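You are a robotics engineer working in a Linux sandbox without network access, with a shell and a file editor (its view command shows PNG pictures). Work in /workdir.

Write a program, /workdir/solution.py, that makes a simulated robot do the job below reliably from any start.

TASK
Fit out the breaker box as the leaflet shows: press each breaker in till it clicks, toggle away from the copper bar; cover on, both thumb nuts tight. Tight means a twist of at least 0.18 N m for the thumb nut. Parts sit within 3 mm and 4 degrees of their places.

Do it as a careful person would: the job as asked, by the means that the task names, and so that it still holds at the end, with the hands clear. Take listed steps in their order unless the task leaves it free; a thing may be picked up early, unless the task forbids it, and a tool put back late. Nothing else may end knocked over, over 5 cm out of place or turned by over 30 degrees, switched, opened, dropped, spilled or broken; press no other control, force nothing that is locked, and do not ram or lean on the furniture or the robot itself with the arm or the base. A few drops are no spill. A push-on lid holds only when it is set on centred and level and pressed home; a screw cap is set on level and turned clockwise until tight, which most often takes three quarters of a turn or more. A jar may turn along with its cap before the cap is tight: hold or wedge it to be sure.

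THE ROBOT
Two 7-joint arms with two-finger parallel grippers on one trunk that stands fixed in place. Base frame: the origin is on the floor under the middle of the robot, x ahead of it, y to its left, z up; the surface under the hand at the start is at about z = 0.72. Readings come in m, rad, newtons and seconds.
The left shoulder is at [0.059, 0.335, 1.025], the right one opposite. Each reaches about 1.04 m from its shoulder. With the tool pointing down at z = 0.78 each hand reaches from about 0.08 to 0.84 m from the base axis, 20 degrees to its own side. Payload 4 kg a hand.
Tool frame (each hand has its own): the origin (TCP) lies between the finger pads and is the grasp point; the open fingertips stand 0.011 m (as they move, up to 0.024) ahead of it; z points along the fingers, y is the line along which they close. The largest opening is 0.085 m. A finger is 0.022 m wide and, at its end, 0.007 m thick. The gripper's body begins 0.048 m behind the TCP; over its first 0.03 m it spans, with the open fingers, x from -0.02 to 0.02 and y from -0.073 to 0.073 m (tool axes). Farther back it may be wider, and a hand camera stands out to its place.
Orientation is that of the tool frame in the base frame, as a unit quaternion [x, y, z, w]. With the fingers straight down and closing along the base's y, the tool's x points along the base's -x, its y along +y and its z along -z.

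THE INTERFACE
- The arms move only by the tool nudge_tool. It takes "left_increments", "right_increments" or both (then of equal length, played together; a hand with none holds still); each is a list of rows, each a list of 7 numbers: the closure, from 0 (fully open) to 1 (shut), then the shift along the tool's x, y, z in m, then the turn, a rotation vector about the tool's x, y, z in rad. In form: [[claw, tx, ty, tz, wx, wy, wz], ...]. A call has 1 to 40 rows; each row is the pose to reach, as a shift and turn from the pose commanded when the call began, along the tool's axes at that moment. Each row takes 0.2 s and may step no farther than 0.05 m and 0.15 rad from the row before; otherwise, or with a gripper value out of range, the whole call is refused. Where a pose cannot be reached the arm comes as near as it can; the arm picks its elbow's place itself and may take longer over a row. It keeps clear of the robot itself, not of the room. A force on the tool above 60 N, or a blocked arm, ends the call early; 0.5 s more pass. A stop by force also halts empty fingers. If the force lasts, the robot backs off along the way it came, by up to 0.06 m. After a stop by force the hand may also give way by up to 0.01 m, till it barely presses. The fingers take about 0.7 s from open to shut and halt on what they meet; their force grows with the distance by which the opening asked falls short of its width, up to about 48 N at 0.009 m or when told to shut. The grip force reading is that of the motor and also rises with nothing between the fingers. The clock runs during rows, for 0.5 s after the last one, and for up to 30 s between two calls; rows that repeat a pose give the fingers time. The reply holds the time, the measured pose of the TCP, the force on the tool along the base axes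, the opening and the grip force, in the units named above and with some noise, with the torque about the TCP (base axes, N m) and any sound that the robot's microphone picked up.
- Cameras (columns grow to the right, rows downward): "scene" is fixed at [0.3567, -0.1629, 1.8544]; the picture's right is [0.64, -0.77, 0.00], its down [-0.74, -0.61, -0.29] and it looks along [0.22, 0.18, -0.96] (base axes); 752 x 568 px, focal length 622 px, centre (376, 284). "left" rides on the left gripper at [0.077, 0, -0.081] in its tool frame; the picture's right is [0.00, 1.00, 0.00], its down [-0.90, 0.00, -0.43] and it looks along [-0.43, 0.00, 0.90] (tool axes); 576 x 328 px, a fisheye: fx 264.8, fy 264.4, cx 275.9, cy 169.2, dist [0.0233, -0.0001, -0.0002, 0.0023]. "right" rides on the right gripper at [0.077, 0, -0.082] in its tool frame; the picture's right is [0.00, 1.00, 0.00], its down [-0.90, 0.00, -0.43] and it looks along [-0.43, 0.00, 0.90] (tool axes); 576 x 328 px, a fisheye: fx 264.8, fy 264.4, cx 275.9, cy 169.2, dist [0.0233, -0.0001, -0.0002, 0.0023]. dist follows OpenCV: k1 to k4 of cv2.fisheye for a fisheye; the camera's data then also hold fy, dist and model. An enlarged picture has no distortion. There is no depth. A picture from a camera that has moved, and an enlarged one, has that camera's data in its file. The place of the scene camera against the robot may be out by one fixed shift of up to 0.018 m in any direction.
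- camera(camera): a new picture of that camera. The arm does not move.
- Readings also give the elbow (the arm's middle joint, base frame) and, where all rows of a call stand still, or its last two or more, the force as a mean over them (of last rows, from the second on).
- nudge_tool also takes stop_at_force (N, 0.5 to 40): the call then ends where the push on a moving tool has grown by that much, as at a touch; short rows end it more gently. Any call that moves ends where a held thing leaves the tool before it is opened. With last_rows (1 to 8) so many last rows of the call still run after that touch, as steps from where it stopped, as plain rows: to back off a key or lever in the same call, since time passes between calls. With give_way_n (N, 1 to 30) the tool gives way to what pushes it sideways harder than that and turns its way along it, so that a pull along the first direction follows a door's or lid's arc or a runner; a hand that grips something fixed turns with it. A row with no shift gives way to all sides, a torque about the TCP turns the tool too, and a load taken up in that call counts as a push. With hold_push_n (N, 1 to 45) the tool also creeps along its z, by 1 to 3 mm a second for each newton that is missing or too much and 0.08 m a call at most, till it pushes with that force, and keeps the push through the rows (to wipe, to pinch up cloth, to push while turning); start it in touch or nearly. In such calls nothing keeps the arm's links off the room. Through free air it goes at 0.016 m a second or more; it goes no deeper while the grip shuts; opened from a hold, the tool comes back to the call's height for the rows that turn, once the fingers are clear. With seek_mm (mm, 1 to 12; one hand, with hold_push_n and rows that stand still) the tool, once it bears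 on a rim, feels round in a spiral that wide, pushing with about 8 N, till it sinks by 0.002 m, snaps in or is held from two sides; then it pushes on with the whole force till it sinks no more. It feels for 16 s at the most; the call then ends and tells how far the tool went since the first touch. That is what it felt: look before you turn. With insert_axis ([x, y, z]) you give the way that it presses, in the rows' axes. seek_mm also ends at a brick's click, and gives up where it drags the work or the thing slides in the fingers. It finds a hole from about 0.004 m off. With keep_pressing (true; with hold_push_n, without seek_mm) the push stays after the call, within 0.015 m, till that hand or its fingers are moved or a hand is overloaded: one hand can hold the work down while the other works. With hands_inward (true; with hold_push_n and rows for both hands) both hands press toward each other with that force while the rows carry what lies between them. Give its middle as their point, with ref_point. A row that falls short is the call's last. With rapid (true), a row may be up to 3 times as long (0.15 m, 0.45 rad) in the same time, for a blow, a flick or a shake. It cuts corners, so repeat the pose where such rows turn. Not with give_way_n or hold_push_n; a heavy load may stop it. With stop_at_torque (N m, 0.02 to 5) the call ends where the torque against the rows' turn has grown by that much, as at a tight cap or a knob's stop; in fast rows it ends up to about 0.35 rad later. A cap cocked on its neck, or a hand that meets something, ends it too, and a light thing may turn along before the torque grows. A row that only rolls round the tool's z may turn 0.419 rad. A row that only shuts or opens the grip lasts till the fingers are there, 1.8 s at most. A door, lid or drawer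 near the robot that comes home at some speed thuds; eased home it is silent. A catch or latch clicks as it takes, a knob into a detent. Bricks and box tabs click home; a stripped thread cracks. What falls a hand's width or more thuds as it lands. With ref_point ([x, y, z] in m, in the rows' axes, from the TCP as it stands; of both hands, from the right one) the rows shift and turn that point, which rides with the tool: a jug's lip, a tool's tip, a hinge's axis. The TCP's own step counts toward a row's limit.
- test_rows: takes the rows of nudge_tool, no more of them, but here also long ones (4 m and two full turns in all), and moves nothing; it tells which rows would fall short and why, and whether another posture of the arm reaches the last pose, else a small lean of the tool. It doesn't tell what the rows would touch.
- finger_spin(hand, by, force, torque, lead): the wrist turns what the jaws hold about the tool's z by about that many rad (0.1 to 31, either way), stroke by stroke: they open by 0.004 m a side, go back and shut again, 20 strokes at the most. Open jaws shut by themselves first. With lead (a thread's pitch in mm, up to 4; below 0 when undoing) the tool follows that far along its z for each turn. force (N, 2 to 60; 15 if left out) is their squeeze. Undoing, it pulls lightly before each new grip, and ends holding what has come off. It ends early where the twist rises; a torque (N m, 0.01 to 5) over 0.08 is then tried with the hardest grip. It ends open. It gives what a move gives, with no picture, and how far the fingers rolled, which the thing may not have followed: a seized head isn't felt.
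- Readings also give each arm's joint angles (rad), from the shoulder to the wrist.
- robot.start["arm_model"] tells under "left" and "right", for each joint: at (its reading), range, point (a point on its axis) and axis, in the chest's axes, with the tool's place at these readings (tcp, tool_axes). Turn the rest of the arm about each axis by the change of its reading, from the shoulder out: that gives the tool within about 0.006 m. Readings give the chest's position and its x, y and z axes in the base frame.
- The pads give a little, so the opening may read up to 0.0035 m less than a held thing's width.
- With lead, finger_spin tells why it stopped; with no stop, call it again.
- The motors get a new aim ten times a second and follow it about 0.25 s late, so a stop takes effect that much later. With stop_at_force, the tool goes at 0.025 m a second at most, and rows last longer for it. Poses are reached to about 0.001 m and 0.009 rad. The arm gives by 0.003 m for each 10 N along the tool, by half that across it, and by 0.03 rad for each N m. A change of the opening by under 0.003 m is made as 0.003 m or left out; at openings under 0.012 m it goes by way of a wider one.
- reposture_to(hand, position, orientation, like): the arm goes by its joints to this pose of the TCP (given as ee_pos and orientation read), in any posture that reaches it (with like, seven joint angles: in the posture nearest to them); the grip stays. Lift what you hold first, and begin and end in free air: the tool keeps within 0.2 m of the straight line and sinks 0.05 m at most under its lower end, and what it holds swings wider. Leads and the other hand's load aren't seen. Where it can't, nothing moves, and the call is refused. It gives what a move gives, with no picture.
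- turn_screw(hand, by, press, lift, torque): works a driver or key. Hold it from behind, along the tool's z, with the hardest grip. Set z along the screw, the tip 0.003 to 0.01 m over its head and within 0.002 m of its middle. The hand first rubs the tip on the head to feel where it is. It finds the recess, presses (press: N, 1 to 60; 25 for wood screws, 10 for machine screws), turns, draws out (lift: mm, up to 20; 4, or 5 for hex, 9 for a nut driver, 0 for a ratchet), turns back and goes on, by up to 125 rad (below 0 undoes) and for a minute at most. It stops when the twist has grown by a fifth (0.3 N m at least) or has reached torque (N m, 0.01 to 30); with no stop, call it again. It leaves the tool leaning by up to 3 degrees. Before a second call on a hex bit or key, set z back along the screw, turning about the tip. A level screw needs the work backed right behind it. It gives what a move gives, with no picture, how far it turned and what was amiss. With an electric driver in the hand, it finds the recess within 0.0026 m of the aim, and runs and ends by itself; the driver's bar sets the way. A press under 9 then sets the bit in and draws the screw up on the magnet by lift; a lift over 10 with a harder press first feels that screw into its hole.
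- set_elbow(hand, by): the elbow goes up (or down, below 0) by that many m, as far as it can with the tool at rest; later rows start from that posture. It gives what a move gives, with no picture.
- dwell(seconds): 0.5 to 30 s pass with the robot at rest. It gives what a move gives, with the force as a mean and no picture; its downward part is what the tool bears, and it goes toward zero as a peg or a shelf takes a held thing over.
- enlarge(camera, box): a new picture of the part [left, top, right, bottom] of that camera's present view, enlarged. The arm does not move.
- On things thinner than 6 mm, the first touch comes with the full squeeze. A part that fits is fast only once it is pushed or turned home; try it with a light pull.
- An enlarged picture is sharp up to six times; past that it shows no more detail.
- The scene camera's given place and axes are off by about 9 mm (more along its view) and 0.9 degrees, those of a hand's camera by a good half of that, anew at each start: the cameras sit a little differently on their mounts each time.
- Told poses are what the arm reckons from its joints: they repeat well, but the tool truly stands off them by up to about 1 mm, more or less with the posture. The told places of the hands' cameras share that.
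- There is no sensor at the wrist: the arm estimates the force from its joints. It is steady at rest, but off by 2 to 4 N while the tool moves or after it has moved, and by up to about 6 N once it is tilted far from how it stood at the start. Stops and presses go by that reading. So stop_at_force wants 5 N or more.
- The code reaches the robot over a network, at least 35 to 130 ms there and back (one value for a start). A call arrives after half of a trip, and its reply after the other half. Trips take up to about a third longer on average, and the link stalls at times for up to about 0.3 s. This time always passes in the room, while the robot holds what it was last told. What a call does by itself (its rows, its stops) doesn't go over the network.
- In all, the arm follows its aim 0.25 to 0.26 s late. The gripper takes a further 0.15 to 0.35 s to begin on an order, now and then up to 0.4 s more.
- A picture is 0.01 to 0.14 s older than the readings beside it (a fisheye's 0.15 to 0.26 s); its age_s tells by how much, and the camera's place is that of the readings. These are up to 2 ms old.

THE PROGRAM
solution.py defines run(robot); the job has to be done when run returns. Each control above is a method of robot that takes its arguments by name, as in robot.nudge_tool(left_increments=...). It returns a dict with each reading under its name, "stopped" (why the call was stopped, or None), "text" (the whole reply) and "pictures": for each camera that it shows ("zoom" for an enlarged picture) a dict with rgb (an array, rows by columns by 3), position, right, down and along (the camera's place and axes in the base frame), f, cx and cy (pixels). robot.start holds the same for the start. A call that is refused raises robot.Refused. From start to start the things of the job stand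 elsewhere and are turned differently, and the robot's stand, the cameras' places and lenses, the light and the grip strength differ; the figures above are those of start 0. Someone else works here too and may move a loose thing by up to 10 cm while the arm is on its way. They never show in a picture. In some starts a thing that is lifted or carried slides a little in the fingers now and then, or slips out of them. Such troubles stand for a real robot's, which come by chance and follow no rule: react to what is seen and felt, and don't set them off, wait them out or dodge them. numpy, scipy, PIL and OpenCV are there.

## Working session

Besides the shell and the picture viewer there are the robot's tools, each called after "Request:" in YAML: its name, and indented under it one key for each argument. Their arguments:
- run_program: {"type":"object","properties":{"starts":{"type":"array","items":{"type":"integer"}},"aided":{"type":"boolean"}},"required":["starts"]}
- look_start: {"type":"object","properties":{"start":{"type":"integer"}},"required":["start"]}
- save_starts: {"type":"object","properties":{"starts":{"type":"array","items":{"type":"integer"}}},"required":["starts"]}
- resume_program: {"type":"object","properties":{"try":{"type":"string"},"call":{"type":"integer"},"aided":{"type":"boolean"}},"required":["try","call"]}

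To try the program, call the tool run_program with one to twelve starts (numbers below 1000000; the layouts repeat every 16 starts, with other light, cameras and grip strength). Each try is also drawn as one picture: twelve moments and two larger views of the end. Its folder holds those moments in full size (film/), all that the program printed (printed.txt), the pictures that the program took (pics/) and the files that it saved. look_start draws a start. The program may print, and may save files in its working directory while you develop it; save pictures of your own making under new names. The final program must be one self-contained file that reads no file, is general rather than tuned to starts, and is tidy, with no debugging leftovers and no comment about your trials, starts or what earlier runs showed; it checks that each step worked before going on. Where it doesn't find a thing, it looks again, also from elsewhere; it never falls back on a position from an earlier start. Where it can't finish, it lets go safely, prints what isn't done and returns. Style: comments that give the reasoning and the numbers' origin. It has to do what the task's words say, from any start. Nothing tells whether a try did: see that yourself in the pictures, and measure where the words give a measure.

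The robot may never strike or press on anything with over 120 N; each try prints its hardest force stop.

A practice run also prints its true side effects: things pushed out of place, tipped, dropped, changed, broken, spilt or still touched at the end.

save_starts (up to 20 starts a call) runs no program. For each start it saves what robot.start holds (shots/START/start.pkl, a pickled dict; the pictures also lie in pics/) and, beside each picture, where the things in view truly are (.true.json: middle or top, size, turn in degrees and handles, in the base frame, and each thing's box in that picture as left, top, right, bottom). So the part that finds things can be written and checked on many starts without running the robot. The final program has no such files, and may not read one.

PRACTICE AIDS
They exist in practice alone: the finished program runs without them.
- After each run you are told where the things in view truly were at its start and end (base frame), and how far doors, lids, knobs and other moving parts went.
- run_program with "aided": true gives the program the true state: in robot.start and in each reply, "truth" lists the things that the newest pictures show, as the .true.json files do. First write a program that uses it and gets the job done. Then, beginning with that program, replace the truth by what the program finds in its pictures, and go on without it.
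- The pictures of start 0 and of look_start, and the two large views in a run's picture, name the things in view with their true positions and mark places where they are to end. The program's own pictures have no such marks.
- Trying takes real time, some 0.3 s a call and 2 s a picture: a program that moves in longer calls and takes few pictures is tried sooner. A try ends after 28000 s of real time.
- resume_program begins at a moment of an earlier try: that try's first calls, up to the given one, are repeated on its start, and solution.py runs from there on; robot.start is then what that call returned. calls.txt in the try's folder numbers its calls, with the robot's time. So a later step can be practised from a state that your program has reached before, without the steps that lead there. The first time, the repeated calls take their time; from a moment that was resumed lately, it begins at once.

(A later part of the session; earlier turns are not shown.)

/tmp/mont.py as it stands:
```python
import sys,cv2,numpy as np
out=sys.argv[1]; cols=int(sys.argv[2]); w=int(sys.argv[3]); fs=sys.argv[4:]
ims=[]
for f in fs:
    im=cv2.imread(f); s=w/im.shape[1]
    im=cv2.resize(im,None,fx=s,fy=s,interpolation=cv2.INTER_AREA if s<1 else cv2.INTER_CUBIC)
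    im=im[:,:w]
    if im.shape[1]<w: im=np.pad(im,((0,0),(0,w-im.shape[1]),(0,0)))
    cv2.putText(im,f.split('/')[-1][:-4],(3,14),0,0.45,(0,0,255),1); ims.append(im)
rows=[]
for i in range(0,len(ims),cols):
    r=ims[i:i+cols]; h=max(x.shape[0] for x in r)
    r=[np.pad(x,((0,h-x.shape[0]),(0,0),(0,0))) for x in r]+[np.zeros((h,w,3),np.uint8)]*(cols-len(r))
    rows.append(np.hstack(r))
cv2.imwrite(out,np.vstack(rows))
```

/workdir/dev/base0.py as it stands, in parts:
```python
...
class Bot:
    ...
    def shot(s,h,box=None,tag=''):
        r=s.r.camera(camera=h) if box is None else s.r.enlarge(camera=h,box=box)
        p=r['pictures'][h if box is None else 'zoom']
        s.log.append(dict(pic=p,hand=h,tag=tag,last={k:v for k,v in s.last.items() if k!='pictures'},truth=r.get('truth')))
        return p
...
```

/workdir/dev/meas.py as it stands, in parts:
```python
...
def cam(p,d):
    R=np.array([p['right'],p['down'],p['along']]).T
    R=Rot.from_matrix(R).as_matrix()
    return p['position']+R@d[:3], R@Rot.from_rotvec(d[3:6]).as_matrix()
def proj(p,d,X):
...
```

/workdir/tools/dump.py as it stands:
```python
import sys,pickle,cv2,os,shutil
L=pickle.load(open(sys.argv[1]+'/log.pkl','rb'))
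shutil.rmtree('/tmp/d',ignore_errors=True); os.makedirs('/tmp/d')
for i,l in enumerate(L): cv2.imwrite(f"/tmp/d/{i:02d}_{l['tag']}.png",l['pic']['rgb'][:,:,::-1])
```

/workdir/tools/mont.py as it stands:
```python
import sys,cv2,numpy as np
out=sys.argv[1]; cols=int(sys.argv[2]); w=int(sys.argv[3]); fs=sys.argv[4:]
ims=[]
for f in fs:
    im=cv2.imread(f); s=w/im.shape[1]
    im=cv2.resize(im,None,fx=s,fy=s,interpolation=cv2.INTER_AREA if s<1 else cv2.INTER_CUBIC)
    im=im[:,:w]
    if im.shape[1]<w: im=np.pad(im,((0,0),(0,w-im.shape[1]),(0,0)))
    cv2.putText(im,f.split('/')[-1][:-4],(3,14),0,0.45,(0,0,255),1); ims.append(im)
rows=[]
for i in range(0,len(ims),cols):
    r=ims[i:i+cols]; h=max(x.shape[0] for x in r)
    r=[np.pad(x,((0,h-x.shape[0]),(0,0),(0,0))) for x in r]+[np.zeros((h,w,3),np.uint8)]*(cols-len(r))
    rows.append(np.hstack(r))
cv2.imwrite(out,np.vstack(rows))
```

```bash
cd /workdir && R=$(ls -d runs/*|tail -1); cut -c1-330 $R/printed.txt | head -42; python3 tools/dump.py $R; python3 tools/mont.py /tmp/m.png 5 300 /tmp/d/*.png
```

```text
down 13.6 None [0.56, 0.2576, 0.8066] F [-0.6, 0.6, -1.0] T [-0.19, -0.27, -0.16] w 0.0552 0.1 {}
grip 15.5 None [0.5601, 0.2567, 0.8079] F [-1.7, 1.0, 2.0] T [-0.19, -0.4, -0.05] w 0.0399 39.7 {}
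lift 17.0 None [0.5603, 0.2567, 0.9271] F [0.4, -0.2, -2.0] T [0.01, -0.19, -0.22] w 0.0399 39.7 {}
over 21.4 None [0.5944, -0.0067, 0.9264] F [-1.2, -0.4, -1.4] T [0.07, -0.23, -0.18] w 0.0399 39.9 {}
hover 22.7 None [0.5947, -0.0076, 0.8478] F [0.0, 1.1, -2.3] T [-0.15, -0.14, 0.02] w 0.0399 40.2 {}
touch 24.8 stopped in row 1 (left hand): the force on the tool changed by as much [0.5953, -0.0068, 0.8213] F [-2.0, 0.9, -1.0] T [-0.08, -0.42, -0.08] w 0.0399 39.5 {}
   truth single breaker [0.595, -0.007, 0.783] -90.0 0 [0.745, 0.82]
push5 27.0 None [0.5958, -0.0069, 0.8212] F [-3.4, 1.4, 3.6] T [0.05, -0.21, -0.06] w 0.0399 39.9 {}
push10 29.1 None [0.5958, -0.0071, 0.8211] F [-5.1, 2.6, 9.4] T [0.13, -0.1, -0.06] w 0.0399 39.9 {}
push15 31.3 None [0.5959, -0.0073, 0.8211] F [-6.2, 3.6, 13.6] T [0.18, -0.01, -0.05] w 0.0399 39.7 {}
push20 33.5 None [0.5961, -0.0074, 0.821] F [-7.8, 4.6, 19.4] T [0.26, 0.09, -0.05] w 0.0399 40.0 {}
push25 35.6 None [0.5954, -0.0066, 0.8199] F [-10.9, 7.9, 23.3] T [0.0, 0.01, -0.08] w 0.0399 39.6 {'heard': 'snap'}
push30 37.8 None [0.5954, -0.0067, 0.8199] F [-12.2, 9.7, 29.0] T [0.05, 0.11, -0.1] w 0.0399 39.7 {}
push35 39.9 None [0.5955, -0.0067, 0.8199] F [-12.1, 9.8, 34.1] T [0.11, 0.22, -0.11] w 0.0399 40.6 {}
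push40 42.1 None [0.5955, -0.0068, 0.8198] F [-13.7, 10.7, 38.0] T [0.08, 0.13, -0.07] w 0.0399 39.8 {}
push45 44.2 None [0.5954, -0.0075, 0.8176] F [-16.3, 11.9, 43.3] T [0.09, 0.08, -0.14] w 0.0399 40.1 {}
   truth single breaker [0.595, -0.007, 0.782] -90.0 0 [0.744, 0.819]
dwell 45.5 None [0.5955, -0.0076, 0.8176] F [-16.5, 12.2, 44.7] T [0.29, 0.31, -0.05] w 0.0399 39.5 {}
pull 46.7 None [0.5955, -0.0076, 0.8176] F [-15.9, 11.2, 42.6] T [0.38, 0.29, -0.05] w 0.0399 40.0 {}
pull 47.8 None [0.5956, -0.0076, 0.8176] F [-14.6, 9.5, 38.3] T [0.13, 0.11, -0.15] w 0.0399 40.0 {}
pull 49.0 None [0.5956, -0.0077, 0.8176] F [-13.7, 8.7, 35.9] T [0.2, 0.18, -0.12] w 0.0399 39.8 {}
open 51.4 None [0.5955, -0.0076, 0.8175] F [-1.7, 0.4, -0.9] T [-0.08, -0.32, -0.1] w 0.0552 0.0 {}
   truth single breaker [0.596, -0.008, 0.782] -90.0 0 [0.744, 0.819]
down 65.8 None [0.5426, -0.3598, 0.7685] F [-0.1, 1.7, 1.0] T [-0.09, 0.07, -0.34] w 0.0339 0.1 {}
grip 67.2 None [0.543, -0.3605, 0.7703] F [0.9, 0.6, 2.2] T [-0.29, 0.16, -0.3] w 0.012 39.9 {}
lift 69.8 None [0.5427, -0.3597, 0.898] F [0.0, 1.3, -3.6] T [-0.16, 0.3, -0.17] w 0.012 39.4 {}
over 74.3 None [0.5443, -0.0196, 0.8949] F [0.5, -0.4, -4.3] T [-0.05, 0.35, 0.1] w 0.012 40.2 {}
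over 76.1 None [0.5427, -0.0204, 0.8508] F [1.9, 1.4, -3.3] T [-0.31, 0.38, 0.18] w 0.012 39.9 {}
down 78.0 stopped in row 1 (right hand): the force on the tool changed by as muc [0.5433, -0.0191, 0.8284] F [-0.1, 0.8, -1.1] T [-0.26, 0.04, -0.03] w 0.012 39.8 {}
   truth breaker cover [0.595, -0.019, 0.812] -90.0 0 [0.798, 0.825]
push 80.2 None [0.5432, -0.0191, 0.8283] F [0.6, 1.2, 6.7] T [-0.37, 0.25, 0.09] w 0.012 39.6 {}
open 82.5 None [0.5426, -0.0198, 0.8239] F [1.0, 2.4, 3.2] T [-0.3, -0.04, -0.07] w 0.0345 0.0 {}
   truth breaker cover [0.595, -0.019, 0.811] -90.0 0 [0.798, 0.825]
down 90.8 None [0.7389, -0.1526, 0.7626] F [1.1, 0.6, 1.1] T [-0.23, 0.32, 0.02] w 0.0423 0.0 {}
grip 92.6 None [0.7393, -0.1533, 0.7617] F [-0.2, 1.0, 1.9] T [-0.19, 0.02, 0.08] w 0.0264 39.3 {}
lift 94.0 None [0.7381, -0.1524, 0.8918] F [0.9, 1.8, -0.2] T [-0.43, 0.23, 0.13] w 0.0264 40.4 {}
hover 97.0 None [0.5958, -0.1494, 0.8476] F [0.1, 1.3, 1.5] T [-0.17, 0.17, -0.23] w 0.0264 39.5 {}
touch 98.4 stopped in row 1 (right hand): the force on the tool changed by as muc [0.5945, -0.1497, 0.8357] F [0.5, 1.3, 1.6] T [-0.29, 0.18, -0.25] w 0.0264 40.1 {}
   truth thumb nut [0.596, -0.149, 0.815] -122.0 0 [0.807, 0.824]
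spin 163.9 None [0.5956, -0.1497, 0.8321] F [1.6, 1.0, 0.9] T [-0.14, 0.32, -0.09] w 0.0393 0.2 {'fingers rolled': 17.977, 'strokes': 6}
   truth thumb nut [0.596, -0.149, 0.813] -71.0 0 [0.804, 0.821]
spin 223.6 None [0.5952, -0.1495, 0.8304] F [0.7, 1.3, 1.1] T [-0.2, 0.13, -0.05] w 0.0393 0.1 {'fingers rolled': 13.265, 'strokes': 5}
```

View /tmp/m.png

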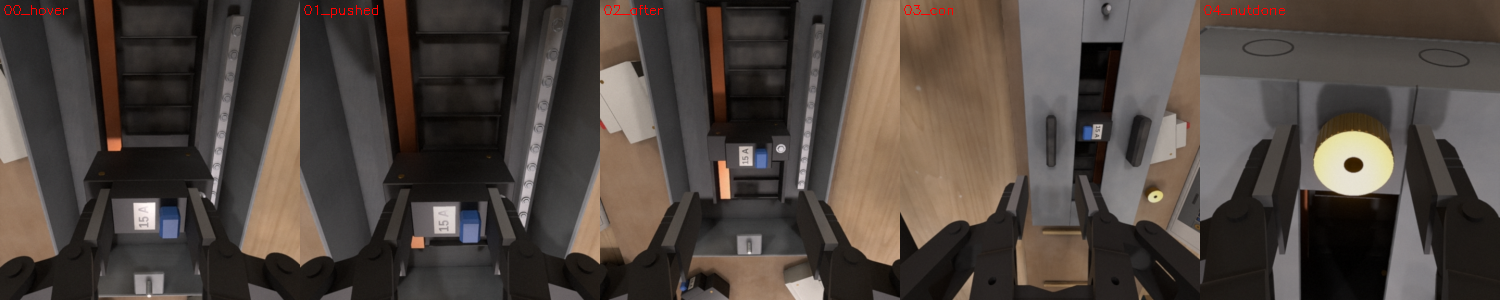

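```bash
cd /workdir && cat > /tmp/l.py <<'E'
import pickle,numpy as np,cv2,json
def proj(p,X):
    q=(X-p['position'])@np.array([p['right'],p['down'],p['along']]).T
    return (q[...,:2]/q[...,2:]*p['f']+[p['cx'],p['cy']]).astype('f')
ims=[];tb=[]
for s in range(16):
    d=pickle.load(open(f'shots/{s}/start.pkl','rb')); p=d['pictures']['scene']
    b=[t for t in json.load(open(f'shots/{s}/pics/000_scene.true.json'))['things'] if t['name']=='breaker box'][0]['centre']
    v,u=np.meshgrid(np.linspace(0.13,-0.02,150),np.linspace(0.02,-0.24,260),indexing='ij')
    X=np.stack([b[0]+0.211+v*0.45,b[1]-0.04+u,0.722+v*0.89],-1)
    uv=proj(p,X); im=cv2.remap(p['rgb'][:,:,::-1].copy(),uv[...,0],uv[...,1],cv2.INTER_CUBIC)
    cv2.putText(im,str(s),(3,14),0,.5,(0,0,255)); ims.append(im)
    if s in(0,2,9,12):
        x,y=np.meshgrid(np.arange(1.15,0.1,-.003),np.arange(0.9,-0.9,-.003),indexing='ij')
        uv=proj(p,np.stack([x,y,x*0+.72],-1)); im=cv2.remap(p['rgb'][:,:,::-1].copy(),uv[...,0],uv[...,1],cv2.INTER_LINEAR)
        for xx in np.arange(.2,1.1,.1): cv2.line(im,(0,int((1.15-xx)/.003)),(12,int((1.15-xx)/.003)),(0,0,255)); cv2.putText(im,'%.1f'%xx,(12,int((1.15-xx)/.003)+4),0,.35,(0,0,255))
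        for yy in np.arange(-.8,.9,.2): cv2.putText(im,'|%.1f'%yy,(int((.9-yy)/.003),340),0,.35,(0,0,255))
        cv2.putText(im,str(s)+str(b),(60,14),0,.5,(0,0,255)); tb.append(im)
A=np.vstack([np.hstack(ims[i*4:i*4+4]) for i in range(4)]); B=np.vstack([np.hstack(tb[:2]),np.hstack(tb[2:])])
A=cv2.resize(A,(B.shape[1],int(A.shape[0]*B.shape[1]/A.shape[1])))
cv2.imwrite('/tmp/m.png',np.vstack([A,B]))
E
python3 /tmp/l.py
```

```text
(no output)
```

View /tmp/m.png

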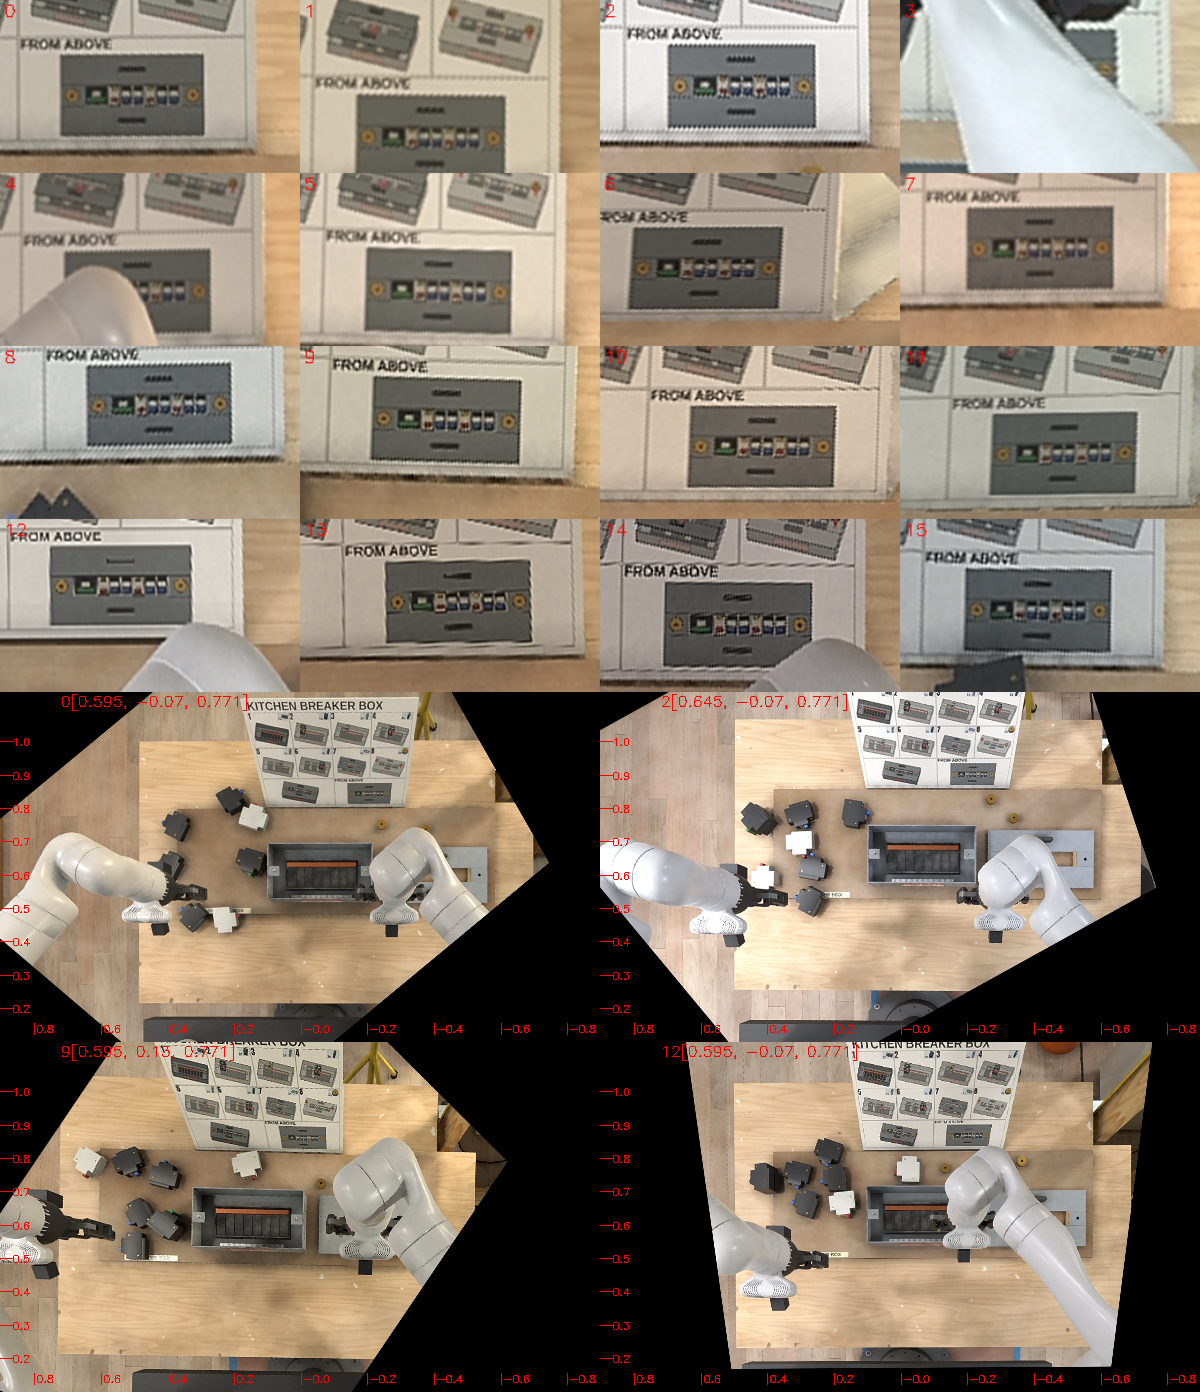

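```bash
mkdir -p /workdir/src && cd /workdir && cat > src/p0_head.py <<'E'
"""Fit out the breaker box: seven breakers, the cover and two thumb nuts.

Every thing is a small solid model whose edges are fitted to the hand cameras' pictures.
A breaker has to go in upright, held by its nose, as its neighbours leave no room at its
sides. One that lies is therefore first stood up on the bare table and then taken again.

Poses are 4 x 4 matrices in the base frame. Lengths are in m, those of the models in mm.
"""
from itertools import product

import cv2
import numpy as np
from scipy.optimize import least_squares
from scipy.spatial import ConvexHull
from scipy.spatial.transform import Rotation

MM = 0.001
DEG = np.pi / 180


class Trouble(Exception):
    """A step did not work. The text says what was seen or felt."""


# ---------------------------------------------------------------------------- poses

def pose(position=(0, 0, 0), rotation=None):
    result = np.eye(4)
    result[:3, 3] = position
    if rotation is not None:
        result[:3, :3] = rotation
    return result


def shift(x=0.0, y=0.0, z=0.0):
    return pose((x, y, z))


def turn(x=0.0, y=0.0, z=0.0):
    return pose(rotation=Rotation.from_rotvec([x, y, z]).as_matrix())


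def from_vector(vector):
    """The pose of a shift (three numbers) and a rotation vector (three more)."""
    return pose(vector[:3], Rotation.from_rotvec(vector[3:6]).as_matrix())


def to_vector(transform):
    return np.r_[transform[:3, 3], Rotation.from_matrix(transform[:3, :3]).as_rotvec()]


def inverse(transform):
    return np.linalg.inv(transform)


def apply(transform, points):
    return np.asarray(points) @ transform[:3, :3].T + transform[:3, 3]


def gap(a, b):
    """Distance and angle between two poses."""
    vector = to_vector(inverse(a) @ b)
    return np.linalg.norm(vector[:3]), np.linalg.norm(vector[3:])


def heading(transform):
    """Direction of a pose's x axis, seen from above."""
    return np.arctan2(transform[1, 0], transform[0, 0])


def levelled(transform):
    return pose(transform[:3, 3]) @ turn(z=heading(transform))


def unit(vectors):
    return vectors / np.maximum(np.linalg.norm(vectors, axis=-1, keepdims=True), 1e-12)


def swing(a, b):
    """Rotation vector of the shortest turn from direction a to direction b."""
    axis = np.cross(a, b)
    return unit(axis) * np.arctan2(np.linalg.norm(axis), np.dot(a, b))


def between(a, b, count):
    """Poses on the straight way from a (left out) to b."""
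    vector = to_vector(inverse(a) @ b)
    return [a @ from_vector(vector * k / count) for k in range(1, count + 1)]


FINGERS_DOWN = turn(y=np.pi)
E
cat > src/p3_arm.py <<'E'


# ---------------------------------------------------------------------------- the arms

OPEN = 0.085
WRIST_TO_TCP = 0.3095                      # joint 6 to the TCP, from the arm model
# Elbow up, wrist bent downward. The arms mirror each other, so both take these angles.
EASY_POSTURE = np.array([0.0, 0.8, -0.3, 1.3, 0.1, 1.1, 0.0])
# Planned postures keep off the joints' ends and off the stretched elbow and wrist.
JOINT_LOW = np.array([-2.0, 0.05, -2.0, 0.22, -2.3, 0.35, -2.85])
JOINT_HIGH = np.array([2.0, 1.60, 2.0, 2.35, 2.3, 1.92, 2.85])


class Kinematics:
    """The arm model of robot.start, for many postures at once."""

    def __init__(self, model, chest):
        self.at = np.array(model["at"])
        self.points = apply(chest, model["point"])
        self.axes = unit(np.array(model["axis"]) @ chest[:3, :3].T)
        self.tool = chest @ pose(model["tcp"], np.array(model["tool_axes"]).T)
        self.cross = np.array([np.cross(np.eye(3), axis) for axis in self.axes])

    def forward(self, joints):
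        """Tool poses, with a point and the direction of each joint's axis."""
        count = len(joints)
        rotation, offset = np.tile(np.eye(3), (count, 1, 1)), np.zeros((count, 3))
        points, axes = np.empty((count, 7, 3)), np.empty((count, 7, 3))
        for j, cross in enumerate(self.cross):
            points[:, j] = rotation @ self.points[j] + offset
            axes[:, j] = rotation @ self.axes[j]
            angle = (joints[:, j] - self.at[j])[:, None, None]
            rotation = rotation @ (np.eye(3) + np.sin(angle) * cross
                                   + (1 - np.cos(angle)) * (cross @ cross))
            offset = points[:, j] - rotation @ self.points[j]
        chain = np.tile(np.eye(4), (count, 1, 1))
        chain[:, :3, :3], chain[:, :3, 3] = rotation, offset
        return chain @ self.tool, points, axes

    def solve(self, targets):
        """Postures for the tool poses, and what each costs (infinite: out of reach)."""
        targets = np.asarray(targets)
        joints = np.tile(EASY_POSTURE, (len(targets), 1))
        for step in range(45):
            tools, points, axes = self.forward(joints)
            # The last joint only rolls the tool, so it is set outright.
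            relative = tools[:, :3, :3].transpose(0, 2, 1) @ targets[:, :3, :3]
            roll = np.arctan2(relative[:, 1, 0] - relative[:, 0, 1],
                              relative[:, 0, 0] + relative[:, 1, 1])
            miss = np.concatenate([targets[:, :3, 3] - tools[:, :3, 3],
                                   0.3 * (targets[:, :3, 2] - tools[:, :3, 2])], axis=1)
            if step == 44:
                break
            axes, points = axes[:, :6], points[:, :6]
            jacobian = np.concatenate([np.cross(axes, tools[:, None, :3, 3] - points),
                                       0.3 * np.cross(axes, tools[:, None, :3, 2])], axis=2)
            ease = (0.15 if step < 30 else 0.0) * (EASY_POSTURE - joints)[:, :6]
            normal = jacobian @ jacobian.transpose(0, 2, 1) + 3e-4 * np.eye(6)
            left = miss - np.einsum("nji,nj->ni", jacobian, ease)
            change = ease + np.linalg.solve(normal, jacobian @ left[:, :, None])[:, :, 0]
            change *= np.minimum(1, 0.4 / np.maximum(np.abs(change).max(1, keepdims=True), 1e-9))
            joints[:, :6] = np.clip(joints[:, :6] + change, JOINT_LOW[:6], JOINT_HIGH[:6])
        joints[:, 6] = roll * np.sign(np.sum(axes[:, 6] * tools[:, :3, 2], axis=1))
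        reached = ((np.linalg.norm(miss, axis=1) < 1.0 * MM)
                   & (np.abs(joints[:, 6]) < JOINT_HIGH[6])
                   & (points[:, 3, 2] > 1.0)            # the elbow well over the table
                   & (points[:, 5, 0] > 0.22))          # the wrist clear of the trunk
        room = np.minimum(joints - JOINT_LOW, JOINT_HIGH - joints)
        cost = (np.maximum(0.4 - room, 0).sum(axis=1) * 2
                + 0.15 * np.sum((joints - EASY_POSTURE)[:, :6] ** 2, axis=1))
        return joints, np.where(reached, cost, np.inf)


class Hand:
    """One arm with its gripper and camera. It keeps track of the commanded pose."""

    def __init__(self, robot, name, readings):
        self.robot, self.name, self.readings = robot, name, readings
        self.side = 1 if name == "left" else -1
        chest = pose(readings["chest position"], np.array(readings["chest axes"]).T)
        self.kinematics = Kinematics(robot.start["arm_model"][name], chest)
        self.commanded = self.tool
        self.opening = OPEN
        self.mount = np.eye(4)             # the camera's true pose within its told one
        self.lens = inverse(self.tool) @ told_camera(robot.start["pictures"][name])
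        self.load = None                   # (thing, its pose in the tool frame)

    def read(self, key):
        return self.readings[f"{self.name}_{key}"]

    @property
    def tool(self):
        return pose(self.read("ee_pos"), Rotation.from_quat(self.read("orientation")).as_matrix())

    def call(self, control, **arguments):
        try:
            reply = getattr(self.robot, control)(**arguments)
        except self.robot.Refused as refusal:
            raise Trouble(f"{control} was refused: {refusal}") from refusal
        self.readings.update({k: v for k, v in reply.items() if k != "pictures"})
        return reply

    def rows(self, poses):
        """Rows through the poses, within 0.05 m and 0.15 rad of each other."""
        origin, rows, last = inverse(self.commanded), [], np.zeros(6)
        for target in poses:
            vector = to_vector(origin @ target)
            step = vector - last
            count = int(max(np.linalg.norm(step[:3]) / 0.045, np.linalg.norm(step[3:]) / 0.14)) + 1
            rows += [[1 - self.opening / OPEN, *(last + step * k / count).tolist()]
                     for k in range(1, count + 1)]
            last = vector
        return rows

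    def play(self, poses, settle=0, **options):
        """Goes through the poses, in as many calls as it takes, till a call is stopped."""
        poses = list(poses) + [poses[-1]] * settle
        while poses:
            count = 1                      # a rotation vector flips at pi: stay under that
            while (count < len(poses) and gap(self.commanded, poses[count])[1] < 2.4
                   and len(self.rows(poses[:count + 1])) <= 40):
                count += 1
            reply = self.call("nudge_tool", **options,
                              **{f"{self.name}_increments": self.rows(poses[:count])})
            self.commanded, poses = poses[count - 1], poses[count:]
            distance, angle = gap(self.commanded, self.tool)
            if reply["stopped"] or options.get("hold_push_n") or distance > 3 * MM or angle > 0.03:
                self.commanded = self.tool
                break
        return reply

    def set_opening(self, opening):
        """Opens or shuts the fingers where the hand is, and tells their true opening."""
        self.opening = float(np.clip(opening, 0.0, OPEN))
        self.play([self.commanded], settle=2)
        return self.read("grip_width")
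E
cat > src/p2_vision.py <<'E'


def told_camera(picture):
    axes = np.array([picture["right"], picture["down"], picture["along"]]).T
    return pose(picture["position"], Rotation.from_matrix(axes).as_matrix())
E
cat > dev/collect.py <<'E'
import pickle
def run(robot):
    rd={k:v for k,v in robot.start.items() if k!='pictures'}
    H={n:Hand(robot,n,rd) for n in('left','right')}
    B=np.array([t for t in robot.start['truth'] if t['name']=='breaker box'][0]['centre'])
    log=[dict(tag='start',truth=robot.start['truth'])]
    def shot(h,tag,box=None):
        r=robot.camera(camera=h.name) if box is None else robot.enlarge(camera=h.name,box=box)
        log.append(dict(tag=tag,hand=h.name,pic=r['pictures'][h.name if box is None else 'zoom'],tool=h.tool,width=h.read('grip_width')))
    def go(h,p,yaw,tilt=0):
        T=shift(*p)@turn(z=yaw)@FINGERS_DOWN@turn(y=tilt)
        q,c=h.kinematics.solve([T])
        r=h.play(between(h.commanded,T,6),settle=2)
        print(h.name,np.round(p,3),yaw,np.round(c,2),'err',np.round(to_vector(inverse(T)@h.tool)*1e3,1),np.round(q[0],2),h.read('joint angles'),r['stopped'])
    L,R=H['left'],H['right']
    go(R,[0.42,-0.45,1.05],-0.6)
    go(L,[B[0]-0.06,B[1],0.97],0.1); shot(L,'box',[116,8,436,328]); shot(L,'boxf')
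    go(L,[B[0]-0.03,B[1]+0.02,0.97],1.57); shot(L,'box',[116,8,436,328])
    for dy in (0.0,0.17,0.34,0.51):
        go(L,[0.6 if dy else 0.57,B[1]+dy+0.02,0.99],1.57,0.15); shot(L,'survey')
    go(L,[0.62,B[1]+0.3,0.93],0.3,0); shot(L,'near',[116,8,436,328])
    go(L,[0.42,0.45,1.05],0.6)
    go(R,[B[0]-0.06,B[1],0.97],-0.1); shot(R,'box',[116,8,436,328]); shot(R,'boxf')
    go(R,[B[0]-0.03,B[1]-0.04,0.97],-1.57); shot(R,'box',[116,8,436,328])
    for dy in (0.05,0.22,0.39):
        go(R,[0.6,B[1]-dy,0.99],-1.57,0.15); shot(R,'survey')
    go(R,[B[0]-0.04,B[1]-0.34,0.97],-0.3,0); shot(R,'cover',[116,8,436,328])
    pickle.dump(log,open('log.pkl','wb'))
E
cat src/p0_head.py src/p2_vision.py src/p3_arm.py dev/collect.py > solution.py; python3 - <<'E'
import pickle,time,numpy as np
exec(open('/workdir/solution.py').read())
d=pickle.load(open('/workdir/shots/0/start.pkl','rb'))
class R: start=d
for n in('left','right'):
    h=Hand(R,n,d)
    q,c=h.kinematics.solve([h.tool@turn(z=-0.5*h.side),h.tool]); print(q.round(2),c,h.kinematics.forward(q)[0][1].round(3)); print(h.lens.round(4))
    T=[shift(x,0.335*h.side,0.77)@turn(z=1.)@FINGERS_DOWN for x in np.arange(0.2,0.85,0.02)]
    t=time.time(); q,c=h.kinematics.solve(T*30); print(time.time()-t,c[:len(T)].round(1))
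E
```

```text
[[-0.02  0.39 -0.33  1.59  0.13  1.18  2.3 ]
 [-0.02  0.39 -0.33  1.59  0.13  1.18  2.8 ]] [0.15989017 0.86042168] [[-1.    -0.002  0.     0.49 ]
 [-0.002  1.    -0.002  0.234]
 [ 0.    -0.002 -1.     0.986]
 [ 0.     0.     0.     1.   ]]
[[-2.300e-03 -9.029e-01 -4.298e-01  7.730e-02]
 [ 1.000e+00 -2.500e-03 -1.000e-04 -1.000e-04]
 [-1.000e-03 -4.298e-01  9.029e-01 -8.050e-02]
 [ 0.000e+00  0.000e+00  0.000e+00  1.000e+00]]
0.11773300170898438 [inf inf inf inf inf inf inf inf inf inf 1.5 1.3 1.  0.8 0.6 0.5 0.3 0.2
 0.1 0.  0.  0.  0.  0.  0.  0.  0.  0.1 0.2 1.  inf inf inf]
[[-0.03  0.35 -0.32  1.57  0.12  1.23  2.33]
 [-0.03  0.35 -0.32  1.57  0.12  1.23  2.83]] [0.23816822 1.00816818] [[-1.    -0.     0.002  0.485]
 [ 0.     1.     0.    -0.245]
 [-0.002 -0.    -1.     1.009]
 [ 0.     0.     0.     1.   ]]
[[-1.700e-03 -9.035e-01 -4.287e-01  7.690e-02]
 [ 1.000e+00 -1.300e-03 -1.200e-03  1.000e-04]
 [ 5.000e-04 -4.287e-01  9.035e-01 -8.110e-02]
 [ 0.000e+00  0.000e+00  0.000e+00  1.000e+00]]
0.11619186401367188 [inf inf inf inf inf inf inf inf inf inf 1.5 1.3 1.  0.8 0.6 0.5 0.3 0.2
 0.1 0.  0.  0.  0.  0.  0.  0.  0.  0.1 0.2 1.  inf inf inf]
```

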